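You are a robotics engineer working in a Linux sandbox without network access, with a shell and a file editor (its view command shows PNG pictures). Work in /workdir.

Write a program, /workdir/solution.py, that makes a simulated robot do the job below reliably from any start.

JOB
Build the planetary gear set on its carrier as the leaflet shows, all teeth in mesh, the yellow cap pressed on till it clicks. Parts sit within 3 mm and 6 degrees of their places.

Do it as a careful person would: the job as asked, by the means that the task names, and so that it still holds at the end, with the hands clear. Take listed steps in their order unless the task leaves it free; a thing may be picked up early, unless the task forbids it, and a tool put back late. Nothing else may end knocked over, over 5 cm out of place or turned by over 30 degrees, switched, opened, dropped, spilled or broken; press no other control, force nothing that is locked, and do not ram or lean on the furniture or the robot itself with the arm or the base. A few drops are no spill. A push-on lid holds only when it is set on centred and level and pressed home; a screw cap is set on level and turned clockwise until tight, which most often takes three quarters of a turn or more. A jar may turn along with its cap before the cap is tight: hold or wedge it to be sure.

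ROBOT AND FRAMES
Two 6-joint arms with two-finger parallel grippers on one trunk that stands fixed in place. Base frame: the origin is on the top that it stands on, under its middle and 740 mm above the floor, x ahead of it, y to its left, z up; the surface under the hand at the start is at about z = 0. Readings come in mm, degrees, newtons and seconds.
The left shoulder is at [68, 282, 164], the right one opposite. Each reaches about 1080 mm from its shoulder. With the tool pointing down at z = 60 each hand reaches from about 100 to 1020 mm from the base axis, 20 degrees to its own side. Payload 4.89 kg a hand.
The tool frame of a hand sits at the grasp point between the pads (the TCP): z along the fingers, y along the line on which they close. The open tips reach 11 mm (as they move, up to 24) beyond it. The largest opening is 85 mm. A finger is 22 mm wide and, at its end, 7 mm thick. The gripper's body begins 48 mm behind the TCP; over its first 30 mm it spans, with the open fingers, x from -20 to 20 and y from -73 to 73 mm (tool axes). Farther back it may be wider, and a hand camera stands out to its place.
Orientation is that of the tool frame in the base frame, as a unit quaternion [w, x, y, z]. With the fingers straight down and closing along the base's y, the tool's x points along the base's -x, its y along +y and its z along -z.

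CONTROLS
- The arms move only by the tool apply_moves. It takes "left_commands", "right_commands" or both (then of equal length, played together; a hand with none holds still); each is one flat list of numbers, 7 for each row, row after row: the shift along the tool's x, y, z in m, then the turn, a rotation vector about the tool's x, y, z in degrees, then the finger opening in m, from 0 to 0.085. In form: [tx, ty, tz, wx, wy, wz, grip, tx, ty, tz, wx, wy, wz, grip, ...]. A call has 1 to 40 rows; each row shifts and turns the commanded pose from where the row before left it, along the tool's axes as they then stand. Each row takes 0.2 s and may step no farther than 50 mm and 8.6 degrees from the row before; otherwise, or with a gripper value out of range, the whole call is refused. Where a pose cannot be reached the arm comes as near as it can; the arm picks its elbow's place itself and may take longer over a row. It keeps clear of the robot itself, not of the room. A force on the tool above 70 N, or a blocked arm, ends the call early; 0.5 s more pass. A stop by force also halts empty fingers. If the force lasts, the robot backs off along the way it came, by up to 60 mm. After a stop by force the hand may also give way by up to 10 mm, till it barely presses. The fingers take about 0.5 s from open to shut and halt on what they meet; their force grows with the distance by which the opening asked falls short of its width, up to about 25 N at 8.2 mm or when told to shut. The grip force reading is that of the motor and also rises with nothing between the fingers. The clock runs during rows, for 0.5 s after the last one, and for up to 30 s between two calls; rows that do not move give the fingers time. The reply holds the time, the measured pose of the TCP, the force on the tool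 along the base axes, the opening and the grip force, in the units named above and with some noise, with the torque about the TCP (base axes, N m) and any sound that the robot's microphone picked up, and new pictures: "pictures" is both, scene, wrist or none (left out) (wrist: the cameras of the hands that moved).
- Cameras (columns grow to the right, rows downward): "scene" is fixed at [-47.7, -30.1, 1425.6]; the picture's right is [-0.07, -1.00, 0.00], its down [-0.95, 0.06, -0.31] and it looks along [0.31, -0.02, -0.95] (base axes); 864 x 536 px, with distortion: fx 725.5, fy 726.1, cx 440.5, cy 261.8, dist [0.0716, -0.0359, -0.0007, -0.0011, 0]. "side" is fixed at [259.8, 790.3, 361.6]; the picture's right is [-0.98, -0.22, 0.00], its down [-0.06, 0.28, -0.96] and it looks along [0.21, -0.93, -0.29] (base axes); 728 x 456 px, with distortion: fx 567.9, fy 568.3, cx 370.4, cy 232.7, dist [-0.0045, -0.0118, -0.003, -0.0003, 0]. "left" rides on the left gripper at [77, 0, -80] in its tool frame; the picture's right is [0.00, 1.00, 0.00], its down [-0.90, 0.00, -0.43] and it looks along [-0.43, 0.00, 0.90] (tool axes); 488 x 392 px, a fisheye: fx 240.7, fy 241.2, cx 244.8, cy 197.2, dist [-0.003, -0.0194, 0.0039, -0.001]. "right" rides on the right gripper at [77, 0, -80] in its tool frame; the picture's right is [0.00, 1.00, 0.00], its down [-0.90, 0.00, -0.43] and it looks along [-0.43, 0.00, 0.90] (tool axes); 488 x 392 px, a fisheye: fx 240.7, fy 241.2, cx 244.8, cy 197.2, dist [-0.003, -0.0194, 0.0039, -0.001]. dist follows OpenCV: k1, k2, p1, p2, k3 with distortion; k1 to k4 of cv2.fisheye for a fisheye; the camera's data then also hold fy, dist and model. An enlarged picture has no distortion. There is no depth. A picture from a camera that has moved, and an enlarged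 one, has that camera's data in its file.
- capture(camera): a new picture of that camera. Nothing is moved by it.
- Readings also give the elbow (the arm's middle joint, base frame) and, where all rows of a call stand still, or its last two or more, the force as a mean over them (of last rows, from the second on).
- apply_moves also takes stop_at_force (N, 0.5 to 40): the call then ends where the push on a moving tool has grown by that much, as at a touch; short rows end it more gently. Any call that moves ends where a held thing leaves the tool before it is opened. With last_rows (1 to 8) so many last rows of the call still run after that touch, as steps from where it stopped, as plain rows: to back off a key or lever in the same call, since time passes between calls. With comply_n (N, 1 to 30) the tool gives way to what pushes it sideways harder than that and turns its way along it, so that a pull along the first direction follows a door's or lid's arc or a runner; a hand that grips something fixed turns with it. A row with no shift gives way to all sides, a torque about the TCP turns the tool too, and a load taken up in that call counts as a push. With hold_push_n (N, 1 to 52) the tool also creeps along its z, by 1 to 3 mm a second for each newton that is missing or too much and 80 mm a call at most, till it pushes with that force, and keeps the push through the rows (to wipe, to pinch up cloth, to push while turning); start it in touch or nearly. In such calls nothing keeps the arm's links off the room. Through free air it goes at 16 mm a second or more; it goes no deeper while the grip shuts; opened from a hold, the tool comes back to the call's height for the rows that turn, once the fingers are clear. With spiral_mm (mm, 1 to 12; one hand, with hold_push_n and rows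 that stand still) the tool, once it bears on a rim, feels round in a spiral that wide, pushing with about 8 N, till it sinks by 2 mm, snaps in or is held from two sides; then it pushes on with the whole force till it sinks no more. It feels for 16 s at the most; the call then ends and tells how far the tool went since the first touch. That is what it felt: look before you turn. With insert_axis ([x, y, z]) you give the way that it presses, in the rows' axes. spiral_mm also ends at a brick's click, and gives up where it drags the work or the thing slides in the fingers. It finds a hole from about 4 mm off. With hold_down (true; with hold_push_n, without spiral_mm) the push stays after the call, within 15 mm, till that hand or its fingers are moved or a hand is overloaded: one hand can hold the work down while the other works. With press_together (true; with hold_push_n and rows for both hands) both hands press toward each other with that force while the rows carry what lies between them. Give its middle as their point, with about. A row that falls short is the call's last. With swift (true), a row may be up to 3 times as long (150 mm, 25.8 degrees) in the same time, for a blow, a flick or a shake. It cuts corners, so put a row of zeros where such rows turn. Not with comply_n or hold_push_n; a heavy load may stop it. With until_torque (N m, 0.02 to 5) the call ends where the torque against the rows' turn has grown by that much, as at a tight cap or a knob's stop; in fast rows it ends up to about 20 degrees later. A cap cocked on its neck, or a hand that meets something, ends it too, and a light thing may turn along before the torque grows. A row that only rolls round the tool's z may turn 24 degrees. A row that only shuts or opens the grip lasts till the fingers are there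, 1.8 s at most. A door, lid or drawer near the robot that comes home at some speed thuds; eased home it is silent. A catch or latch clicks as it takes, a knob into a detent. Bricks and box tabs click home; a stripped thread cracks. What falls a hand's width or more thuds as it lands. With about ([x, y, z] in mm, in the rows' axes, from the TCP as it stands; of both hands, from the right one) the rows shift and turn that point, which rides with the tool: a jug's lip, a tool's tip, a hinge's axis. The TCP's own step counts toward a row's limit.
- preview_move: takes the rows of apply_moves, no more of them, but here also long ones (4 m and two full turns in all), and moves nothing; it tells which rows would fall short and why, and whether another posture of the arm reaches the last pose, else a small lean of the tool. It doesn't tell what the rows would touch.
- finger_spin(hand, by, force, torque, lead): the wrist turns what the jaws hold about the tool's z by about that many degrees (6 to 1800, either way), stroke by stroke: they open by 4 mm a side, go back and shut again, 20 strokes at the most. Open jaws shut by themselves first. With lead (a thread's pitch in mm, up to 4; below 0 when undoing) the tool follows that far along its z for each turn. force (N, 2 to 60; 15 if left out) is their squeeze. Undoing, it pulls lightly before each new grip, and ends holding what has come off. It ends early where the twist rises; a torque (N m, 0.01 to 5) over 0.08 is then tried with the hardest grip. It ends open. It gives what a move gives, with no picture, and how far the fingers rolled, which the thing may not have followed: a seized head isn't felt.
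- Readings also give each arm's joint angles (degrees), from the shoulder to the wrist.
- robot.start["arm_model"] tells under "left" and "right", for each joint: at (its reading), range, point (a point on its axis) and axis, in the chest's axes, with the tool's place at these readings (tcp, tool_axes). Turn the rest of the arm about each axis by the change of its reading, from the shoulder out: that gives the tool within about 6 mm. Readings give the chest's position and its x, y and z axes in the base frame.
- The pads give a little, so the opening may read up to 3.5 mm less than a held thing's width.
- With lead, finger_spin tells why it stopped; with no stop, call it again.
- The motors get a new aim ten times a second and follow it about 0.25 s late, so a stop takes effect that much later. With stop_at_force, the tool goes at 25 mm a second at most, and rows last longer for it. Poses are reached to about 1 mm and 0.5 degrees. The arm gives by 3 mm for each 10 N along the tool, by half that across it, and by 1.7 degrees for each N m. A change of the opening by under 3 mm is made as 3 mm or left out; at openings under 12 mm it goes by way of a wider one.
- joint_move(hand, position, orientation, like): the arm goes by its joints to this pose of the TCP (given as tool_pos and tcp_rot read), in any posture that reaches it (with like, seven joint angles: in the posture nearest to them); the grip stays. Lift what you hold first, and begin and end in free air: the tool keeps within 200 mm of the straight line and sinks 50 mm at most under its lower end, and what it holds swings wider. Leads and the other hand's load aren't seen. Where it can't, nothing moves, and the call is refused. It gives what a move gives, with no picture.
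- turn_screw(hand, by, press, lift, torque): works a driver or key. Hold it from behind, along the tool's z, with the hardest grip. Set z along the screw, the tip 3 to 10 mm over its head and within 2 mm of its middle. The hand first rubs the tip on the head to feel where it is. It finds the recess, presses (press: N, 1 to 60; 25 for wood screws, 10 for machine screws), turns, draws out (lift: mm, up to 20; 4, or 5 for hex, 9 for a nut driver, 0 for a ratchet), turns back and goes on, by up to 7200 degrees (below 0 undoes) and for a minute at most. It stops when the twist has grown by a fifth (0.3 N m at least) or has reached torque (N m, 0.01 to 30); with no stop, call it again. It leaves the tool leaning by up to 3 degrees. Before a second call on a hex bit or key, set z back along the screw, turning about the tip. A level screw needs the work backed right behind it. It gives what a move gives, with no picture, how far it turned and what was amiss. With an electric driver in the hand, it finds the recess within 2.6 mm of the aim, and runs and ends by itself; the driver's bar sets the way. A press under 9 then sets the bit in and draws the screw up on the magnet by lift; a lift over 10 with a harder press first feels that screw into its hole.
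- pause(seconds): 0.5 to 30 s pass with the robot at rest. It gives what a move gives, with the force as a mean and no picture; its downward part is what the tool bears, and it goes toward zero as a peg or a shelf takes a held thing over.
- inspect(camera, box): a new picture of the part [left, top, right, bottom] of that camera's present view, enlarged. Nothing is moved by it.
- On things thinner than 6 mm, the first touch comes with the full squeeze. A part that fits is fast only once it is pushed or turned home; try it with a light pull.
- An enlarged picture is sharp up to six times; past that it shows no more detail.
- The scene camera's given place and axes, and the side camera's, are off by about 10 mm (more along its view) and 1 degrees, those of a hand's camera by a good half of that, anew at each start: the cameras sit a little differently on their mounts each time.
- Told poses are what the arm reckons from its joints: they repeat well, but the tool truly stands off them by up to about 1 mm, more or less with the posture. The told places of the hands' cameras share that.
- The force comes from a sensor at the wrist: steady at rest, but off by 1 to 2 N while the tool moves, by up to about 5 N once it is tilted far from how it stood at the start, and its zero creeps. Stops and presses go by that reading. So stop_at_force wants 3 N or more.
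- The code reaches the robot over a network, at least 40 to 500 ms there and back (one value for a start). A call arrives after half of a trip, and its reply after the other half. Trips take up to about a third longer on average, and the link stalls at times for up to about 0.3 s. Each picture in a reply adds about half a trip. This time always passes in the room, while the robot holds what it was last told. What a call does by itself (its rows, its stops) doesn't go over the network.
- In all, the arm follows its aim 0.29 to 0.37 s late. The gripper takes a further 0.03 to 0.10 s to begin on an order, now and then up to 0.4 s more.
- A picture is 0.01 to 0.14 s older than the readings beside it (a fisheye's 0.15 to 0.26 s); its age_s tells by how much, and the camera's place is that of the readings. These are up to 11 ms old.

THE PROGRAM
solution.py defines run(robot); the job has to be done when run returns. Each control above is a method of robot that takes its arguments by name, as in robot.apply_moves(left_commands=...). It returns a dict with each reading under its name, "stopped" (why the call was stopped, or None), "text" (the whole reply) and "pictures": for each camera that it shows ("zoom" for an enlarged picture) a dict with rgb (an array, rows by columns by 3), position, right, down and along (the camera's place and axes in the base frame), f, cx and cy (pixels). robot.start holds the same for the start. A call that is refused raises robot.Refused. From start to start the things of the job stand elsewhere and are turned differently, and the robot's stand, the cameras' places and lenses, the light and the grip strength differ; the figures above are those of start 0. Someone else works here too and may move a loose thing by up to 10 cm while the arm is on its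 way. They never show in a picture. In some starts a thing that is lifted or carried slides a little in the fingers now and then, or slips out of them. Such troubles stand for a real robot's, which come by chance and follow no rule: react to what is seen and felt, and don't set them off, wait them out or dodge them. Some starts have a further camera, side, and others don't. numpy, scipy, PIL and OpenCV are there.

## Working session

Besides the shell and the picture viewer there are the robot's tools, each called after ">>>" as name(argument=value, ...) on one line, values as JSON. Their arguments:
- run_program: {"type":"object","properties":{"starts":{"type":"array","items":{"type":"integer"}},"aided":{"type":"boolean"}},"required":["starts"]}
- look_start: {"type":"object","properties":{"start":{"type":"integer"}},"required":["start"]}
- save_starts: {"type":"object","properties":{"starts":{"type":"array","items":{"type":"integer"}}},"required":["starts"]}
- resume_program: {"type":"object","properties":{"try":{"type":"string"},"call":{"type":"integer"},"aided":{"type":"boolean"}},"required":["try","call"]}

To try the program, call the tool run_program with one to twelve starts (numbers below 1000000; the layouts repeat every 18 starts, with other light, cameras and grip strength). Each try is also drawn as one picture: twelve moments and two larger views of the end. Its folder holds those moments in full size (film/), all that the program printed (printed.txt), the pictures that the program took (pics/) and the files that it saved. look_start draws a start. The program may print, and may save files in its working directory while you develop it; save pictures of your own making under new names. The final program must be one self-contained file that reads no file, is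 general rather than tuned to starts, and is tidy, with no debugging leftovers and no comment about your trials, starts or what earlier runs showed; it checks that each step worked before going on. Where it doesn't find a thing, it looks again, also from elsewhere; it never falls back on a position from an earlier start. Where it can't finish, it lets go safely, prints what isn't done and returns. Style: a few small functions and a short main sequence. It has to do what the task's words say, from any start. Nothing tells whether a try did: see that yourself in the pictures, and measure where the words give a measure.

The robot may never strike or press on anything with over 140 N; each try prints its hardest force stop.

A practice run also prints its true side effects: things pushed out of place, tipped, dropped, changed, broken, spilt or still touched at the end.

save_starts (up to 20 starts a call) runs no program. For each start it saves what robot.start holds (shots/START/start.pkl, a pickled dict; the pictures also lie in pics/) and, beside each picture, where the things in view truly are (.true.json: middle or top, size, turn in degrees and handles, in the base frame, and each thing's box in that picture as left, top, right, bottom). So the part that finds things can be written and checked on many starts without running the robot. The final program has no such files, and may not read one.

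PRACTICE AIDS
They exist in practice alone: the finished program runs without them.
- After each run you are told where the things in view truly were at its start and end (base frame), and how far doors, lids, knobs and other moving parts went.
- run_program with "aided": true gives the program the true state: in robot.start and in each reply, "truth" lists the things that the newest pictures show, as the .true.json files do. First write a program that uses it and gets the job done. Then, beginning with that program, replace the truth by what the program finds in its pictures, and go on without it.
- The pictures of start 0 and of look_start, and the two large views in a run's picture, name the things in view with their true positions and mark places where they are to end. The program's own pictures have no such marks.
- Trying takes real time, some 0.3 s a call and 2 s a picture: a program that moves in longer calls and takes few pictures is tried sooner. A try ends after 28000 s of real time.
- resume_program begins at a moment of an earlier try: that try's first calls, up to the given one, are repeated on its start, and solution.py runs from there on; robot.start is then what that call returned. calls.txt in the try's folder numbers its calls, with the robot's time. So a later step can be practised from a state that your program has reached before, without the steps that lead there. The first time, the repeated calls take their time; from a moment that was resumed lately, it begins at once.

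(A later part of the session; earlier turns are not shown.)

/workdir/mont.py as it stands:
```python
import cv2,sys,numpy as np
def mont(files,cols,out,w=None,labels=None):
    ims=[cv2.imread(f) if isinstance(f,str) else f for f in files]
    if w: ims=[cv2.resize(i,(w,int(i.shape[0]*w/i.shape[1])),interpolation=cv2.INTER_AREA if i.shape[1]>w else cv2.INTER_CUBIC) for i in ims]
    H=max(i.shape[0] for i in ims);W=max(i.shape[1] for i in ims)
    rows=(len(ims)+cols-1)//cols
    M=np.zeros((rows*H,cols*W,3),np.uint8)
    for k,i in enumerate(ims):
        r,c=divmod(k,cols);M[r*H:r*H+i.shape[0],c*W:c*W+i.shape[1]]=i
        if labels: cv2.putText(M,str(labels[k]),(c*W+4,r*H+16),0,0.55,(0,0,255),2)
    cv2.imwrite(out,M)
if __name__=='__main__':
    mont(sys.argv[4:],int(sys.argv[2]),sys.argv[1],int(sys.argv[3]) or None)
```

```bash
cd /workdir; cat src/c_vision.py
```

```text
# ---------------------------------------------------------------- pictures

NARROW, WIDE = (1.5, 1, 0.6, 0.4, 0.4), (3, 2, 1.5, 1, 0.6, 0.4, 0.4)


class View:
    """A picture without distortion, the pose of the camera that took it, and what may screen things in it."""

    def __init__(self, rgb, pose, f, centre, screens=()):
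        self.rgb, self.pose, self.f, self.centre, self.screens = rgb, pose, f, np.array(centre, float), screens
        self.source = self.changed = self.fresh = None

    @property
    def eye(self):
        return self.pose[:3, 3]

    @cached_property
    def tone(self):
        return blur(15.8 * np.sqrt(self.rgb + 4.0), 0.8)

    @cached_property
    def flow(self):
        """The edges' direction as a doubled angle, of length 1 on an edge and 0 off it; colour counts most."""
        vivid = self.tone + 4 * blur(self.tone - self.tone.mean(axis=2, keepdims=True), 1)
        dx, dy = (cv2.Scharr(vivid, -1, k, 1 - k, scale=1 / 32) for k in (1, 0))
        tensor = blur(np.dstack([(dx * dx - dy * dy).sum(2), (2 * dx * dy).sum(2), (dx * dx + dy * dy).sum(2)]), 0.7)
        return tensor[..., :2] / (tensor[..., 2:] + 22)

    def project(self, points):
        local = (points - self.eye) @ self.pose[:3, :3]
        return self.centre + self.f * local[..., :2] / np.maximum(local[..., 2:], 1)

    def scale(self, point):
        """Pixels per mm at a point."""
        return self.f / ((point - self.eye) @ self.pose[:3, 2])

    def ground(self, pixels, z):
        rays = np.insert((pixels - self.centre) / self.f, 2, 1, axis=-1) @ self.pose[:3, :3].T
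        return self.eye + rays * (z - self.eye[2]) / np.minimum(rays[..., 2:], -0.05)

    def shows(self, pixels):
        return ((pixels > 2) & (pixels < np.array(self.rgb.shape[1::-1]) - 3)).all(axis=-1)

    def overhead(self, place, reach, scale):
        """The square round a place as a camera looking straight down from the same spot would show it."""
        size = int(2 * reach * scale)
        flat = View(None, shift(*self.eye) @ turn(X, 180), scale * (self.eye[2] - place[2]), (0, 0))
        flat.centre = size / 2 - flat.project(place)
        pixels = self.project(flat.ground(np.mgrid[:size, :size].T, place[2])).astype(np.float32)
        excess = self.f / norm(place - self.eye) / scale
        rgb = cv2.GaussianBlur(self.rgb, (0, 0), 0.4 * excess) if excess > 1.3 else self.rgb
        flat.rgb = cv2.remap(rgb, pixels, None, cv2.INTER_LINEAR, borderMode=cv2.BORDER_REPLICATE)
        outside = ~self.shows(pixels)
        flat.flow[outside], flat.rgb[outside] = 0, 0
        return flat

    def plan(self, scale):
        """The whole picture as from straight above."""
        corners = self.ground(np.array([(0, 0), (0, 1), (1, 0), (1, 1)]) * self.rgb.shape[1::-1], 0)
        return self.overhead((corners.min(axis=0) + corners.max(axis=0)) / 2,
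                             min(np.ptp(corners, axis=0).max() / 2, 330), scale)

    def apart(self, points):
        """Which pixels are well apart from these points."""
        mask, pixels = np.zeros(self.rgb.shape[:2], np.uint8), self.project(points)
        mask[tuple(pixels[self.shows(pixels)].astype(int).T[::-1])] = 1
        return cv2.dilate(mask, cv2.getStructuringElement(cv2.MORPH_ELLIPSE, (15, 15))) == 0

    def bare(self, things):
        """Which pixels show the bench or a flat top, and nothing else of these things."""
        marks = [carry(t.pose, t.shape.edges[:, :3]) if t.shape in (BOARD, CARRIER) else t.skin for t in things]
        return self.apart(np.vstack(marks)) & self.rgb.any(axis=2)

    def compare(self, before, place, sockets):
        """Notes where the picture differs from an earlier one of the place, and where it has new edges."""
        pixels = before.project(self.ground(np.indices(self.rgb.shape[1::-1]).T, place[2])).astype(np.float32)
        old = cv2.remap(before.tone, pixels, None, cv2.INTER_LINEAR, borderMode=cv2.BORDER_REPLICATE)
        tone = self.tone * np.median(old / self.tone, axis=(0, 1))
        change = np.maximum(tone - cv2.dilate(old, None), cv2.erode(old, None) - tone).max(axis=2)
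        self.changed = (change > 9) & before.shows(pixels)
        edged = blur(norm(self.flow, axis=2), 2 * self.scale(place)) > 0.2
        self.fresh = blur(self.changed & edged & self.apart(sockets), 4 * self.scale(place))

    def sample(self, image, points):
        """The values of an image at the points, NaN for those that are out of the picture or screened."""
        pixels, values = self.project(points), np.full(len(points), np.nan)
        seen = self.shows(pixels)
        for screen in self.screens:
            seen[seen] = ~screen.hides(points[seen], self.eye)
        values[seen] = image[tuple(pixels[seen].astype(int).T[::-1])]
        return values

    def outline(self, shape, pose, teeth=False):
        """The visible edge points of a thing at a pose: in its own frame, as pixels, their normals and their weight."""
        rows = whole = shape.seen_from(carry(inv(pose), self.eye), teeth)
        for screen in self.screens:
            hidden = screen.hides(carry(pose, rows[:, :3]), self.eye)
            rows = rows[~hidden] if (~hidden).sum() > 20 else rows
        return (rows[:, :3], *self.trace(rows, pose), 1 / max(len(rows), len(whole) / 3))

    def trace(self, rows, pose):
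        pixels = self.project(carry(pose, rows[:, :3]))
        along = self.project(carry(pose, rows[:, :3] + 0.1 * rows[:, 3:])) - pixels
        return pixels, along[:, ::-1] * (-1, 1) / (norm(along, axis=1, keepdims=True) + 1e-9)

    def agreement(self, pixels, normals):
        """For each edge point, how well the picture's edges there run the same way, from -1 to 1."""
        flow = cv2.remap(self.flow, pixels[None].astype(np.float32), None, cv2.INTER_LINEAR)[0]
        return (flow * doubled(normals)).sum(axis=1)

    def nearest_edges(self, pixels, normals, reach):
        """The picture's edge across from each point, within reach pixels, and whether there is one."""
        steps = np.arange(-reach - 1, reach + 1.1, 0.5)
        probes = (pixels[:, None] + steps[:, None] * normals[:, None]).astype(np.float32)
        tones = cv2.remap(self.tone, probes, None, cv2.INTER_CUBIC, borderMode=cv2.BORDER_REPLICATE)
        slope = norm(tones[:, 2:] - tones[:, :-2], axis=2)
        before, here, after, steps = slope[:, :-2], slope[:, 1:-1], slope[:, 2:], steps[2:-2]
        crests = (here >= after) & (here > before)
        peak = (crests * np.minimum(here, 20) * np.exp(-1.4 * (steps / reach) ** 2)).argmax(1)
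        before, here, after = (v[np.arange(len(peak)), peak] for v in (before, here, after))
        fine = np.clip(0.25 * (before - after) / np.minimum(before - 2 * here + after, -1e-6), -0.5, 0.5)
        edges = pixels + (steps[peak] + fine)[:, None] * normals
        return edges, self.shows(pixels) & (here >= np.maximum(before, after)) & (self.agreement(edges, normals) > 0.2)


def camera_pose(picture):
    pose = shift(*picture['position'])
    pose[:3, :3] = Rotation.from_matrix(np.transpose([picture[k] for k in ('right', 'down', 'along')])).as_matrix()
    return pose


def blur(image, width):
    return cv2.GaussianBlur(image.astype(np.float32), (0, 0), width)


def peaks(cue, spacing, least):
    """The pixels at which a map has its local maxima."""
    return np.argwhere((cue == cv2.dilate(cue, np.ones((int(spacing), int(spacing))))) & (cue > least))[:, ::-1]


def tinted(rgb, hue):
    """How well each pixel matches a colour: 1 near its hue, half of that at the end of its range, 0 beyond."""
    h, s, v = cv2.split(cv2.cvtColor(rgb.astype(np.float32), cv2.COLOR_RGB2HSV))
    off = abs(wrap(h - hue[0])) / hue[1]
    return ((off < 1) & (s > hue[2]) & (v > 40)) * np.minimum(1, 1.5 - off)


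def doubled(normals):
    return np.c_[normals[:, 0] ** 2 - normals[:, 1] ** 2, 2 * normals[:, 0] * normals[:, 1]]


def prevailing(normals):
    """Which edge points run in the prevailing direction rather than across it."""
    return doubled(normals) @ doubled(normals).mean(axis=0) > 0


def balanced(along, across, share):
    """A score from what the edges of both directions add to it; both have to be there, so that a scratch won't do."""
    return (along + across + np.minimum(along / (share + 1e-3), across / (1 - share + 1e-3))).astype(np.float32) / 2


def slide(flats, shape, pose, reach):
    """Slides the thing's outline over overhead pictures by up to reach; gives the best score and its pose."""
    scale = flats[0].scale(carry(pose, shape.middle))
    margin, scores = int(reach * scale), []
    for flat in flats:
        _, pixels, normals, weight = flat.outline(shape, pose, teeth=scale > 1)
        cells, along = np.round(pixels).astype(int), prevailing(normals)
        corner, size = cells.min(axis=0), np.ptp(cells, axis=0) + 1
        templates = np.zeros((2, size[1], size[0], 2), np.float32)
        np.add.at(templates, (1 - along, *(cells - corner).T[::-1]), weight * doubled(normals))
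        window = cv2.warpAffine(flat.flow, np.c_[np.eye(2), margin - corner], tuple(size + 2 * margin),
                                flags=cv2.INTER_NEAREST)
        scores.append(balanced(*[cv2.matchTemplate(window, t, cv2.TM_CCORR) for t in templates], along.mean()))
    _, score, _, peak = cv2.minMaxLoc(np.mean(scores, axis=0))
    return score, shift(*(np.array(peak) - margin) * (1, -1) / scale) @ pose


def phase(views, shape, pose):
    """The pose of a gear, turned about its axis till its teeth lie on those in the pictures."""
    poses = [pose @ turn(Z, shape.period * k / 30) for k in range(-15, 15)]
    pairs = [(view, shape.teeth_from(carry(inv(pose), view.eye))) for view in views]
    return max(poses, key=lambda p: sum(view.agreement(*view.trace(teeth, p)).sum() for view, teeth in pairs))


def fit(views, shape, pose, freedom, reaches):
    """Draws the thing's edges onto those in the pictures; gives a score from 0 to 1 and the pose.

    freedom is how far the pose may be off: three shifts, then three turns, along the outer axes.
    """
    total, probe = np.zeros(6), 0.01
    for count, reach in enumerate(reaches):
        teeth = bool(shape.teeth) and count > 1
        if teeth and count == 2:
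            pose = phase(views, shape, pose)
        slopes, errors = [np.diag(1 / np.array(freedom, float))], [-total / freedom]
        for view in views:
            points, pixels, normals, _ = view.outline(shape, pose, teeth)
            scale = view.f / norm(pose[:3, 3] - view.eye)
            span = max(reach * scale, 1.2)
            edges, found = view.nearest_edges(pixels, normals, span)
            error = ((edges - pixels) * normals).sum(axis=1)
            weight = found / np.sqrt(1 + (3 * error / span) ** 2) / (0.5 * scale)
            moved = [view.project(carry(nudge(pose, probe * step), points)) - pixels for step in np.eye(6)]
            slopes.append((np.array(moved) * normals).sum(axis=2).T / probe * weight[:, None])
            errors.append(error * weight)
        step = np.linalg.lstsq(np.vstack(slopes), np.concatenate(errors), rcond=None)[0]
        pose, total = nudge(pose, step), total + step
    return np.mean([support(view, shape, pose) for view in views]), pose


def support(view, shape, pose):
    """How well a picture bears out a pose, from 0 to 1."""
    _, pixels, normals, weight = view.outline(shape, pose, teeth=True)
    agreement, along = weight * view.agreement(pixels, normals), prevailing(normals)
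    return balanced(agreement[along].sum(), agreement[~along].sum(), along.mean())


def standing(shape, place):
    """The poses in which a thing could stand upright at a place."""
    if shape in (BOARD, LEAFLET):
        yaws = np.arange(-20, 21, 1.25)
    else:
        yaws = np.arange(0, shape.period, min(shape.period / 3, 4)) if shape.period else [0]
    return [shift(*place) @ turn(Z, yaw) for yaw in yaws]


def tint(view, shape, pose):
    """How much of the thing's colour there is where it would show, from 0 to 1."""
    if not shape.hue:
        return 1.0
    pixels = view.project(carry(pose, shape.paint[:, :3])).astype(np.float32)
    matches = tinted(cv2.remap(view.rgb, pixels[None], None, cv2.INTER_LINEAR), shape.hue)
    return matches.sum() / max(np.count_nonzero(matches), len(pixels) / 2)


def spots(flat, shape):
    """The pixels of an overhead picture round which its colour or its edges hint at this kind of thing."""
    if shape.size > 60:
        return np.array(list(product((0.3, 0.7), repeat=2))) * len(flat.rgb)
    width = 0.45 * min(shape.size, 50 if shape.hue else 22) * flat.f / flat.eye[2]
    if shape.hue:
        return peaks(blur(tinted(flat.rgb, shape.hue), width), 2 * width, 0.04)
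    return peaks(blur(norm(flat.flow, axis=2), width) - 0.8 * norm(blur(flat.flow, width), axis=2), 2 * width, 0.04)


def patches(view, hue, things):
    """(score, place) of whatever stands out from the bench, by this colour or its edges, and is none of the things."""
    flat = view.plan(1)
    bare = flat.bare(things)
    if hue:
        odd, busy = bare * tinted(flat.rgb, hue), 0.7
    else:
        odd = bare * np.clip(norm(flat.tone - cv2.medianBlur(flat.tone.astype(np.uint8), 81), axis=2) / 20 - 0.4, 0, 1)
        flow = flat.flow * bare[..., None]
        busy = np.maximum(blur(norm(flow, axis=2), 8) - 0.6 * norm(blur(flow, 8), axis=2), 0)
    cue = np.sqrt(blur(odd, 8) * busy) * (1 - 2.5 * blur(odd, 60))
    return [(cue[y, x], flat.ground(np.array([x, y]), 12)) for x, y in peaks(cue, 35, 0.12)]


def freshness(views, points):
    """How new each point looks in the one of the compared pictures that shows it least so; 0 if none shows it."""
    return np.nan_to_num(np.fmin.reduce([view.sample(view.fresh, points) for view in views]))


def bins(view, things):
    """The places on the bench that are taken by something large and brightly coloured, other than the things."""
    flat = view.plan(1)
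    taken = blur(flat.bare(things) * tinted(flat.rgb, GAUDY), 20) > 0.3
    return flat.ground(10 * np.argwhere(taken[::10, ::10])[:, ::-1], 0)


def best(results):
    return max(results, key=lambda result: result[0])


def guess(flat, shape, poses, reach):
    """The best of some poses, each slid over an overhead picture: its score and where it came to lie."""
    _, pose = best(slide([flat], shape, pose, reach) for pose in poses)
    score, pose = slide([flat], shape, pose, 5 + reach / 10)
    return score * tint(flat, shape, pose), pose


def sightings(view, shape, levels=None):
    """(score, pose) of all that resembles an upright thing in a picture; levels(place) tells what it could stand on."""
    scale = np.clip(50 / shape.size, 0.35, 1.4)
    flat = view.plan(scale)
    for pixel in spots(flat, shape):
        place = flat.ground(pixel, shape.height / 2)
        for level in [0] if shape.size > 60 else [0, 10] if shape is PLATE else levels(place)[-3:]:
            poses = standing(shape, flat.ground(pixel, level + shape.height / 2) - shape.middle)
            yield guess(flat, shape, poses, len(flat.rgb) / scale / 4 if shape.size > 60 else 20)


def refind(views, shape, pose, reach, freedom):
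    """Score and pose of a thing that lies as thought, but up to reach aside and at any turn about its axis."""
    flat = views[0].overhead(carry(pose, shape.middle), shape.size + reach + 10, np.clip(70 / shape.size, 1.1, 2))
    yaws = np.arange(-0.5, 0.5, min(1 / 3, 3 / shape.period)) * shape.period if shape.period else [0]
    _, pose = guess(flat, shape, [pose @ turn(Z, yaw) for yaw in yaws], reach)
    score, pose = fit(views, shape, pose, freedom, WIDE if shape.size > 60 else NARROW)
    return score * max(tint(view, shape, pose) for view in views) ** 0.5, pose


def postures(shape, tilts, place, levels):
    """The poses in which a thing, at one of these tilts, has its middle over a place and rests on one of the levels."""
    for tilt in tilts:
        for yaw in np.linspace(0, 360, int(30 * np.sin(np.radians(tilt))) + 1, endpoint=False):
            for roll in range(0, 90, 8) if shape is PLATE else (0,):
                pose = turn(Z, yaw) @ turn(Y, tilt) @ turn(Z, roll) @ shift(*-shape.middle)
                yield from (shift(*place[:2], level - carry(pose, shape.skin)[:, 2].min()) @ pose for level in levels)


def any_way(views, shape, place, levels, possible):
    """(score, pose) of the likeliest possible ways in which a thing rests or, less likely, leans near a place."""
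    def ranked(flats, poses, reach):
        found = [slide(flats, shape, pose, reach) for pose in poses]
        found.sort(key=lambda result: -result[0] * tint(flats[0], shape, result[1]))
        return filter(possible, (pose for _, pose in found))

    def candidates(tilts, count):
        for rough in islice(ranked(coarse, postures(shape, tilts, place, levels), 14 + shape.size / 2), count):
            for pose in islice(ranked(fine, [shift(z=z) @ rough @ s for s in swings for z in (-3, 0, 4)], 6), 1):
                yield from [pose, shape.reverse(pose)] if shape is CAP else [pose]

    coarse, fine = ([view.overhead(place, shape.size + 50, np.clip(pixels / shape.size, 0.5, 1.8)) for view in views]
                    for pixels in (28, 60))
    most = 180 if shape in (BUSH, PLANET, SUN, CAP) else 90 if shape in (PIN, BEARING) else 36
    resting = np.array([tilt for tilt in (0, shape.side, 180) if tilt is not None and tilt <= most])
    swings = [shift(*shape.middle) @ turn((x, y, 0)) @ shift(*-shape.middle) for x in (-4, 0, 4) for y in (-4, 0, 4)]
    for pose in chain(*[candidates([tilt], 7) for tilt in resting], candidates(np.arange(12, most, 12), 14)):
        score, pose = fit(views, shape, pose, (5, 5, 5, 10, 10, 10), WIDE)
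        if possible(pose):
            weight = 1 if shape in (RING, PLATE, BEARING) or abs(resting - tilt_of(pose)).min() < 4 else 0.75
            yield weight * score * max(tint(view, shape, pose) for view in views), pose
```

```bash
cd /workdir; cat src/d_arm.py src/e_plan.py
```

```text
# ---------------------------------------------------------------- the arms

DOWN = turn(Y, 180)
GAP = 4.0


class Trouble(Exception):
    """A step did not come out as it should."""


def tip_length(opening):
    """How far the fingertips reach beyond the tool's origin."""
    return np.interp(opening, [20, 25, 35, 45, 55, 70, 85], [24, 23.6, 22.7, 21.4, 19.8, 15.9, 10.7])


class Gripper:
    """The hand at a pose as a set of boxes, with the fingers anywhere between two openings."""

    def __init__(self, pose, shut, opened=0.0, load=None):
        tip, inner, outer = tip_length(shut), shut / 2, max(shut, opened) / 2
        finger = [(11, outer + 8, tip - 8, tip), (11, outer + 14, tip - 37, tip - 8),
                  (18, outer + 32, tip - 55, tip - 37), (20, 73, -85, tip - 55)]
        boxes = [((-x, s * inner, back), (x, s * y, front)) for x, y, back, front in finger for s in (-1, 1)]
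        boxes += [((-20, -45, -85), (20, 45, -48)), ((-60, -45, -150), (45, 45, -78)),
                  ((45, -22, -125), (102, 22, -70)), ((-60, -60, -300), (60, 60, -150))]
        if load is not None:
            boxes.append((load.min(axis=0), load.max(axis=0)))
        boxes = np.array(boxes, float)
        self.pose, self.centres, self.halves = pose, boxes.mean(axis=1), abs(boxes[:, 1] - boxes[:, 0]) / 2

    def lowest(self, first=0):
        return (carry(self.pose, self.centres)[:, 2] - self.halves @ abs(self.pose[2, :3]))[first:].min()

    def room(self, points, ahead=0.8, most=20.0):
        """The gap across the tool to the nearest of the points that lie level with a box or just ahead of it."""
        local = carry(inv(self.pose), points)
        front = (self.centres + self.halves)[:, 2].max() + ahead
        local = local[(abs(local[:, :2]) < 160).all(axis=1) & (local[:, 2] < front)]
        gaps = abs(local[:, None] - self.centres) - self.halves
        return norm(np.maximum(gaps[gaps[..., 2] < ahead][:, :2], 0), axis=1).min(initial=most)

    def hides(self, points, eye):
        """Which of the points lie behind a finger, or next to its outline, as seen from the eye."""
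        start, rays = carry(inv(self.pose), eye), (points - eye) @ self.pose[:3, :3] + 1e-9
        ends = [(self.centres[:6] + s * (self.halves[:6] + 0.6) - start) / rays[:, None] for s in (-1, 1)]
        enter, leave = np.minimum(*ends).max(axis=2), np.maximum(*ends).min(axis=2)
        return ((enter < leave) & (enter < 1.03)).any(axis=1)


class Arm:
    """One arm with its gripper and its camera."""

    def __init__(self, robot, side):
        self.robot, self.side = robot, side
        self.clicked, self.dead_ends = False, []
        self.note(robot.start)
        self.aim, self.grip = self.pose, 85.0
        self.shoulder = np.add(robot.start['arm_model'][side]['point'][0], robot.start['chest position'])
        self.base = self.shoulder[:2]
        self.lens = robot.start['pictures'][side]
        self.camera, self.mount = inv(self.pose) @ camera_pose(self.lens), np.eye(4)
        self.rest = shift(self.base[0] + 400, self.base[1], 340) @ DOWN

    def call(self, control, **arguments):
        try:
            return getattr(self.robot, control)(**arguments)
        except self.robot.Refused as refusal:
            raise Trouble(f'the robot refused a call: {refusal}') from refusal

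    def note(self, reply):
        self.reply, self.opening = reply, reply[self.side + '_opening']
        self.force = np.array(reply[self.side + '_wrist_force'], float)  #dev
        self.clicked |= bool(re.search('heard.*(click|snap)', reply['text']))
        self.pose = shift(*reply[self.side + '_tool_pos'])
        self.pose[:3, :3] = Rotation.from_quat(np.roll(reply[self.side + '_tcp_rot'], -1)).as_matrix()

    def rows(self, poses):
        steps = [inv(a) @ b for a, b in zip([self.aim, *poses], poses)]
        numbers = [float(v) for s in steps for v in (*s[:3, 3] / 1000, *spin_of(s), self.grip / 1000)]
        return {self.side + '_commands': numbers}

    def reaches(self, *poses):
        text = self.call('preview_move', **self.rows(poses))['text']
        log('   preview', text[:150]) if 'short' in text else None  #dev
        return 'short' not in text

    def move(self, *goals, step=40.0, still=1, **options):
        """Goes straight from goal to goal; tells whether it got there without being stopped."""
        poses = [self.aim]
        for goal in goals:
            start, way, spin = poses[-1], goal[:3, 3] - poses[-1][:3, 3], spin_of(goal @ inv(poses[-1]))
            count = int(max(norm(way) / step, norm(spin) / 8)) + 1
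            poses += [nudge(start, np.r_[way, spin] * (k + 1) / count) for k in range(count)]
        poses = poses[1:] + poses[-1:] * still
        for k in range(0, len(poses), 40):
            begin, batch = self.aim, poses[k:k + 40]
            self.note(self.call('apply_moves', **self.rows(batch), **options))
            self.aim = batch[-1]
            miss = np.r_[self.pose[:3, 3] - self.aim[:3, 3], spin_of(self.pose @ inv(self.aim))]
            log('   %s t%.0f' % (self.side[0], self.reply['time_s']), self.pose[:3, 3], 'miss', miss, 'F', self.force, 'M', self.reply[self.side + '_moment'], 'open', self.opening, self.reply[self.side + '_gripper_force'], self.reply['stopped'] or '', odd(self.reply))  #dev
            if self.reply['stopped'] or norm(miss) > 4 + 0.02 * norm(self.aim[:3, 3] - begin[:3, 3]):
                self.aim = self.pose
                return False
        return True

    def settle(self):
        """In free air, lets the reckoned aim follow where the hand really is."""
        self.aim = nudge(self.aim, 0.5 * np.r_[self.pose[:3, 3] - self.aim[:3, 3], spin_of(self.pose @ inv(self.aim))])

        self.grip = float(np.clip(opening, 0, 85))
        self.move(still=4)

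    def look(self, place, radius, screens=()):
        """An enlarged picture of what lies within a radius of a place."""
        x, y, z = carry(inv(self.pose @ self.camera @ self.mount), place)
        height, width = self.lens['rgb'].shape[:2]
        half = min(self.lens['f'] * np.arctan(radius / norm([x, y, z])), 150)
        middle = self.lens['f'] * np.arctan2(np.hypot(x, y), z) * np.array([x, y]) / (np.hypot(x, y) + 1e-9)
        middle = np.clip(middle + (self.lens['cx'], self.lens['cy']), half, (width - 1 - half, height - 1 - half))
        box = [int(v) for v in (*middle - half, *middle + half)]
        zoom = self.call('inspect', camera=self.side, box=box)['pictures']['zoom']
        view = View(zoom['rgb'], camera_pose(zoom) @ self.mount, zoom['f'], (zoom['cx'], zoom['cy']))
        view.screens, view.source = [Gripper(self.pose, self.opening), *screens], (self, self.pose, place, radius)
        return view

    def heading(self, pose):
        """How far the hand is turned about the vertical from facing away from the arm's base."""
        return wrap(bearing_of(upright(pose @ DOWN)[:3, 0]) - bearing_of(pose[:2, 3] - self.base))

    def facing(self, place, heading):
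        """The pose at a place with the fingers straight down and this heading."""
        return shift(*place) @ turn(Z, heading + bearing_of(place[:2] - self.base)) @ DOWN

    def viewpoint(self, pose, place, distance, aside=0.0):
        """The tool pose, turned like this one, at which the camera has a place this far ahead along the tool."""
        pose = shift(*place - pose[:3, 3]) @ pose
        return pose @ shift(*aside * X - self.camera[:3, 3] - distance * Z)

    def can_take(self, pose):
        """Whether the wrist keeps well within its range at a pose, and no pose like it has proved to have no route."""
        return (225 < norm(carry(pose, -242 * Z)[:2] - self.base) < 800 and abs(self.heading(pose)) < 135 and
                not any(norm((pose - end)[:3, 3]) < 150 and norm((pose - end)[:3, :3]) < 0.3 for end in self.dead_ends))

    def wrist_room(self, pose, obstacles):
        """The gap between the wrist's joints and the bench, the obstacles or the shoulder, with the tool at a pose."""
        last, side = carry(pose, -242 * Z), np.sign(self.base[1])
        pan = bearing_of(last[:2] - self.base) + side * np.degrees(np.arcsin(min(1, 134 / norm(last[:2] - self.base))))
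        across = turn(Z, pan)[:3, 1]
        middle = last + 100 * np.cross(across, pose[:3, 2]) / norm(np.cross(across, pose[:3, 2]))
        joints = np.array([last, middle, middle + 127 * side * across])
        return min(joints[:, 2].min() - 80, cdist(joints, obstacles).min() - 65, norm(joints[2] - self.shoulder) - 147)

    def route(self, goal, height):
        """Poses that lead from the aim up to a height, across round the arm's base, and to just over the goal."""
        ends = [shift(z=max(0, height - pose[2, 3])) @ pose for pose in (self.aim, goal)]
        headings = [self.heading(pose) for pose in ends]
        leans = [spin_of(inv(self.facing(pose[:3, 3], h)) @ pose) for pose, h in zip(ends, headings)]
        nearest = min(260, *[norm(pose[:2, 3] - self.base) for pose in ends])
        way = ends[1][:3, 3] - ends[0][:3, 3]
        count = int(max(norm(way) / 36, (abs(headings[1] - headings[0]) + norm(leans[1] - leans[0])) / 7)) + 2
        poses = []
        for t in np.linspace(0, 1, count):
            place = ends[0][:3, 3] + t * way
            place[:2] = self.base + (place[:2] - self.base) * max(1, nearest / norm(place[:2] - self.base))
            lean = turn(leans[0] + t * (leans[1] - leans[0]))
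            poses.append(self.facing(place, np.interp(t, (0, 1), headings)) @ lean)
        return poses

    def clear_route(self, goal, obstacles, load):
        """The lowest route to the goal that clears the obstacles, or None."""
        for height in max(min(self.aim[2, 3], 190), goal[2, 3]) + np.arange(0, 400, 20):
            poses = self.route(goal, min(height, 420))
            hands = [Gripper(pose, min(self.grip, self.opening), max(self.grip, self.opening), load) for pose in poses]
            if all(hand.lowest() > 15 and hand.room(obstacles, ahead=10) > 6
                   and self.wrist_room(hand.pose, obstacles) > 0 for hand in hands):
                return poses

    def travel(self, goal, obstacles, load=None, step=40.0):
        """Goes to the goal, if need be by way of its place of rest; tells whether it got there."""
        for detour in (False, True):
            if detour:
                outward = self.aim[:2, 3] - self.base
                self.move(shift(*60 * outward / norm(outward), 60) @ self.aim, step=8, stop_at_force=10)
                self.move(*self.route(self.rest, self.rest[2, 3]), step=step)
            if poses := self.clear_route(goal, obstacles, load):
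                arrived = self.move(*poses, goal, step=step, still=2)
                self.settle()
                if arrived or self.reply['stopped']:
                    return arrived
        self.dead_ends.append(goal)
        return False


# ---------------------------------------------------------------- choosing how to hold a part

def cheapest(options, surcharge):
    """Goes through (cost, option) pairs by rising total cost; the surcharge is only reckoned when it matters."""
    heap = [(cost, k, False, option) for k, (cost, option) in enumerate(options)]
    heapq.heapify(heap)
    while heap:
        cost, k, final, option = heapq.heappop(heap)
        if final:
            yield cost, option
        elif np.isfinite(extra := surcharge(option)):
            heapq.heappush(heap, (cost + extra, k, True, option))


def awkwardness(arm, tool):
    """A cost that grows as the hand is turned from facing outward with its fingers down."""
    return (arm.heading(tool) / 90) ** 2 + (180 - tilt_of(tool)) / 16


def crowding(arm, tool, width, obstacles, floor=0.0):
    """A cost that grows as the open fingers get near to something; infinite where they or the wrist would touch it."""
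    hand = Gripper(tool, width, width + 2 * GAP)
    if hand.lowest() < floor + 0.9 or Gripper(tool, width).lowest(first=4) < floor + 6:
        return np.inf
    room, before = hand.room(obstacles, most=10), tool @ shift(z=-70)
    if room < 1 or min(arm.wrist_room(tool, obstacles), arm.wrist_room(before, obstacles)) < 10:
        return np.inf
    if Gripper(before, width, width + 2 * GAP).room(obstacles, ahead=10) < 10:
        return np.inf
    return 6 * (1 - room / 10) ** 2


def pad_settings(shape, grip, lean):
    """(cost, tool pose in the part's frame) of the ways to put the pads on a stretch of a part, at this lean."""
    (width, deep, end), sine, cosine = grip, abs(np.sin(np.radians(lean))) + 1e-6, np.cos(np.radians(lean))
    frame = shift(0, shape.wall, end) @ turn(X, 180 * (deep > end))
    beyond, heft = max(0, abs(lean) - 60) / 7, 12 + 90 * sine * (shape is SUN)
    for across in (0, -4, 4, -7, 7) if lean else (0,):
        for depth in np.arange(abs(end - deep) - 1.7 - (11 + across) * sine, 14 if shape is RING else 3.9, -2.5):
            contact = min(depth, (11 - across) / sine) + min(beyond / cosine, (11 + across) / sine)
            cost = 4 * shape.grips.index(grip) + abs(lean) / 16 + abs(across) / 7 + heft / contact
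            tips = frame @ shift(z=-depth) @ DOWN @ turn(Y, lean)
            yield cost, tips @ shift(-across * np.sign(lean), 0, beyond - tip_length(width))


def releases(arm, hold, width, targets, obstacles):
    """(cost, tool pose) of the ways to set a held part to one of its targets; the best first."""
    local = carry(inv(targets[0]), obstacles)
    obstacles = obstacles[(norm(local[:, :2], axis=1) > width / 2 + 1) & (norm(local, axis=1) < 500)]
    tools = [tool for tool in targets @ inv(hold) if tilt_of(tool) > 120 and arm.can_take(tool)]
    options = [(awkwardness(arm, tool), tool) for tool in tools]
    return cheapest(options, lambda tool: crowding(arm, tool, width, obstacles))


def grasps(arms, part, targets, obstacles):
    """(arm, width, tool pose) of the ways to take a part so that it can go to one of its targets; the best first."""
    shape, floor = part.shape, part.skin[:, 2].min()
    sides = {PLATE: np.arange(45, 360, 90), RING: np.arange(0, 360, 15)}.get(shape)
    leans = range(-88, 89, 8) if sides is None else (0,)
    settings = {(grip, lean): found for grip in shape.grips for lean in leans
                if (found := list(pad_settings(shape, grip, lean)))}
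    options = []
    for pose in [part.pose] + [shape.reverse(part.pose)] * (shape is PIN):
        for side in np.arange(0, 360, 10) + bearing_of(pose[2, :2]) if sides is None else sides:
            turned = pose @ turn(Z, side)
            for (grip, lean), found in settings.items():
                rough = turned @ found[0][1]
                for arm in [arm for arm in arms if tilt_of(rough) > 120 and arm.can_take(rough)]:
                    cost = awkwardness(arm, rough) + norm(pose[:2, 3] - arm.base) / 100
                    options += [(cost + extra, (arm, grip[0], turned @ tool, pose, (arm, grip, lean, k)))
                                for k, (extra, tool) in enumerate(found)]
    near, at_target = obstacles[norm(obstacles[:, :2] - part.pose[:2, 3], axis=1) < 500], {}

    def surcharge(option):
        arm, width, tool, pose, setting = option
        cost = crowding(arm, tool, width, near, floor) if at_target.get(setting) != np.inf else np.inf
        if np.isfinite(cost) and setting not in at_target:
            at_target[setting] = next(releases(arm, inv(tool) @ pose, width, targets, obstacles), (np.inf,))[0]
        return cost + at_target.get(setting, 0)

    return (option[:4] for _, option in cheapest(options, surcharge))
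```

```bash
cd /workdir; for d in runs/02[0-68]_* runs/03[0-2]_*; do [ -f $d/log.txt ] || continue; echo "$d: $(awk '/STEP 16/{f=1} f' $d/log.txt | grep -E 'SEAT cap|PRESS|heard|height' | sed -E 's/.*(t[0-9]+).*heard: ([a-z ,]+).*/<\2>/; s/tilt.*//; s/\[ *-?[0-9.]+ +-?[0-9.]+ *\]$//' | tr -s ' ' | tr '\n' '|')"; done | tail -50
```

```text
runs/020_start15: <thud>| height 2.4 | height -2.0 |SEAT cap 0.00 [-7.98 8.74 -0.36] |
runs/020_start4:  height 1.3 |SEAT cap 0.85 [0.22 0.15 1.02] |<snap>|PRESS 25 -0.3 True|
runs/021_start31:  height 1.5 | height 1.5 |SEAT cap 0.75 [ 0.32 -0.64 -0.03] |<snap>|PRESS 25 0.3 True|
runs/021_start38:  height 2.0 |<snap>| height 0.9 |SEAT cap 0.85 [ 0.05 -0.37 0.46] |PRESS 25 0.1 True|
runs/022_start39: 
runs/022_start40: 
runs/022_start43:  height 0.9 |SEAT cap 0.83 [ 0.12 -1. 0.46] |<snap>|PRESS 25 0.7 True|
runs/022_start44:  height 1.1 |SEAT cap 0.87 [ 0.66 -0.62 0.68] |<snap>|PRESS 25 0.5 True|
runs/022_start46: 
runs/023_start40: 
runs/024_start39:  height 1.3 |SEAT cap 0.67 [0.7 0.62 0.73] |<snap>|PRESS 25 1.2 True|
runs/024_start40:  height 1.4 |SEAT cap 0.60 [0.55 0.06 1.34] |<snap>|PRESS 25 0.7 True|
runs/024_start46:  height 1.5 | height 1.4 |SEAT cap 0.67 [ 0.53 -1.44 0.73] |<snap>|PRESS 25 0.6 True|
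runs/024_start47:  height 1.6 |<snap>| height 0.5 |SEAT cap 0.70 [-0.17 0.01 1.25] |PRESS 25 0.7 True|
runs/024_start48:  height 1.9 |<snap>| height 0.8 |SEAT cap 0.86 [0.04 0.02 0.49] |PRESS 25 0.3 True|
runs/025_start50:  height 0.9 |SEAT cap 0.52 [0.33 0.86 2.7 ] |<snap>|PRESS 25 0.4 True|
runs/025_start51:  height 2.2 |<snap>| height 0.9 |SEAT cap 0.69 [ 0.05 -0.13 0.79] |PRESS 25 0.5 True|
runs/025_start53: 
runs/025_start54:  height 0.8 |SEAT cap 0.83 [-0.08 0.59 0.85] |<snap>|PRESS 25 0.4 True|
runs/025_start55:  height 2.2 |<snap>| height 1.1 |SEAT cap 0.72 [-0.02 0.03 0.52] |PRESS 25 0.3 True|
runs/025_start56:  height 2.1 |<snap>| height 1.1 |SEAT cap 0.69 [0.06 0.01 1.33] |PRESS 25 1.1 True|
runs/025_start58: 
runs/025_start59:  height 1.6 |<snap>| height 0.6 |SEAT cap 0.62 [0.18 0.15 1.31] |PRESS 25 0.8 True|
runs/025_start60: 
runs/025_start61: <snap>| height 0.4 |SEAT cap 0.77 [0.34 0.48 0.8 ] |PRESS 25 0.4 True|
runs/026_start53: <snap>| height 1.4 |SEAT cap 0.87 [-0.16 0.59 0.54] |PRESS 25 0.5 True|
runs/026_start58:  height 1.0 |SEAT cap 0.76 [ 1.04 -0.14 0.23] |<snap>|PRESS 25 0.8 True|
runs/026_start60:  height 1.8 |<snap>| height 0.5 |SEAT cap 0.88 [ 0.18 -0.49 0.36] |PRESS 25 0.3 True|
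runs/026_start62:  height 0.9 |<snap>|SEAT cap 0.80 [ 0.59 -0.66 0.02] |PRESS 25 1.3 True|
runs/026_start63:  height 1.7 |<snap>| height 0.2 |SEAT cap 0.73 [-0.18 0.29 0.45] |PRESS 25 0.5 True|
runs/026_start67:  height 1.0 |<snap>|SEAT cap 0.87 [ 0.56 -0.33 1.15] |PRESS 25 1.6 True|
runs/026_start70:  height 1.1 |SEAT cap 0.82 [ 0.59 -1.08 1. ] |<snap>|PRESS 25 0.2 True|
runs/028_start205:  height 1.8 |<snap>| height 0.6 |SEAT cap 0.86 [-0.22 0.02 0.36] |PRESS 25 0.3 True|
runs/028_start208:  height 1.0 |SEAT cap 0.84 [0.94 0.51 1.13] |<snap>|PRESS 25 0.2 True|
runs/028_start214:  height 1.7 |<snap>| height 0.6 |SEAT cap 0.85 [0.3 0.16 0.83] |PRESS 25 1.2 True|
runs/032_start300:  height 1.6 | height 1.4 |<snap>|SEAT cap 0.71 [ 1.26 -0.95 0.43] |PRESS 25 1.6 True|
runs/032_start301:  height 1.5 | height 1.4 |SEAT cap 0.85 [-0.03 -0.8 1.2 ] |<snap>|PRESS 25 0.5 True|
runs/032_start302:  height 1.6 |<snap>| height 0.5 |SEAT cap 0.84 [ 0.33 -0.22 0.94] |PRESS 25 0.8 True|
runs/032_start303:  height 1.9 |<snap>| height 0.7 |SEAT cap 0.80 [ 0.27 -0.1 1.09] |PRESS 25 0.7 True|
runs/032_start304:  height 0.6 |<snap>|SEAT cap 0.84 [0.36 0.49 1.76] |PRESS 25 1.3 True|
runs/032_start305:  height 1.1 |SEAT cap 0.75 [ 0.44 1.19 -0.23] |<snap>|PRESS 25 0.0 True|
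runs/032_start306:  height 1.4 |SEAT cap 0.86 [0.6 0.41 1.04] |<snap>|PRESS 25 0.4 True|
runs/032_start307:  height 1.9 |<snap>| height 0.6 |SEAT cap 0.84 [-0.32 0.38 0.96] |PRESS 25 0.7 True|
runs/032_start308:  height 1.3 |<snap>|SEAT cap 0.75 [ 1.19 -0.62 0.35] |PRESS 25 2.0 True|
runs/032_start309:  height 1.5 | height 1.4 |<snap>|SEAT cap 0.77 [0.22 0.7 0.73] |PRESS 25 2.5 True|PRESS 40 2.4 True|
runs/032_start310:  height 1.6 |<snap>| height 0.6 |SEAT cap 0.85 [0.37 0.4 0.18] |PRESS 25 -0.1 True|
runs/032_start311:  height 0.7 |SEAT cap 0.80 [0.15 0.57 1.65] |<snap>|PRESS 25 0.3 True|
```

```bash
cd /workdir; python3 mont.py v/b.png 2 700 runs/032_start309/p123_seat.jpg runs/032_start309/p124_seat.jpg; grep -E '^cal|SEAT' runs/032_start309/log.txt; cat runs/032_start309/printed.txt | tail -30
```

```text
cal [0.74 0.77 0.78 0.78 0.78 0.77] rms 0.35 median 0.17 [3.09 1.92 0.81] [ 0.17 -0.17 -0.12] [384.57  99.5   -0.36] tilt 0.0 yaw 0.0
cal [0.74 0.77 0.77 0.78 0.78 0.76] rms 0.37 median 0.16 [3.15 1.53 0.79] [ 0.07 -0.18 -0.17] [384.61  99.48  -0.3 ] tilt 0.0 yaw 0.1
cal [0.75 0.76 0.75 0.78 0.74 0.76] rms 0.35 median 0.21 [-4.63  2.18 -8.21] [-0.14  0.03  0.17] [383.39 100.    -0.08] tilt 0.0 yaw -0.2
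cal [0.75 0.76 0.75 0.78 0.69 0.76] rms 0.37 median 0.22 [-4.61  2.31 -8.09] [-0.11  0.    0.25] [383.36  99.97  -0.11] tilt 0.0 yaw -0.3
SEAT pin 0.75 [-0.27 -0.05  0.56] tilt 0.1 yaw 0.0
SEAT pin 0.64 [-0.39 -0.27 -0.29] tilt 0.3 yaw 0.0
SEAT pin 0.69 [-0.27 -0.37  0.25] tilt 0.2 yaw -0.0
SEAT pin 0.60 [ 0.52 -0.88  0.1 ] tilt 1.1 yaw 0.0
SEAT bush 0.81 [ 0.88 -0.79  0.63] tilt 1.3 yaw 0.0
SEAT bush 0.82 [-0.1  -0.92  0.66] tilt 1.8 yaw 0.0
SEAT bush 0.82 [-0.01 -0.48  0.33] tilt 1.7 yaw 0.0
SEAT bush 0.87 [ 0.06 -0.76 -0.14] tilt 0.5 yaw 0.0
SEAT ring gear 0.79 [-1.07  0.21  2.09] tilt 2.1 yaw 0.7
SEAT planet gear 0.68 [-0.42 -0.67 -0.21] tilt 0.2 yaw -8.0
SEAT planet gear 0.69 [ 0.31 -1.03  0.2 ] tilt 0.1 yaw -11.3
SEAT planet gear 0.73 [-0.45 -0.2   0.18] tilt 0.7 yaw 9.6
SEAT planet gear 0.66 [ 0.12 -0.02  1.  ] tilt 0.2 yaw 8.1
SEAT sun gear 0.70 [-0.42 -0.17 -0.17] tilt 0.1 yaw -11.3
SEAT carrier plate 0.88 [-0.16 -0.2   0.31] tilt 0.3 yaw -0.1
SEAT bearing 0.88 [-0.77 -0.44 -0.27] tilt 1.4 yaw -0.0
SEAT cap 0.77 [0.22 0.7  0.73] tilt 0.2 yaw 0.0
Setback: the planet gear slipped out of the fingers.
Looking again: the planet gear is not in its place.
The gear set is built.
```

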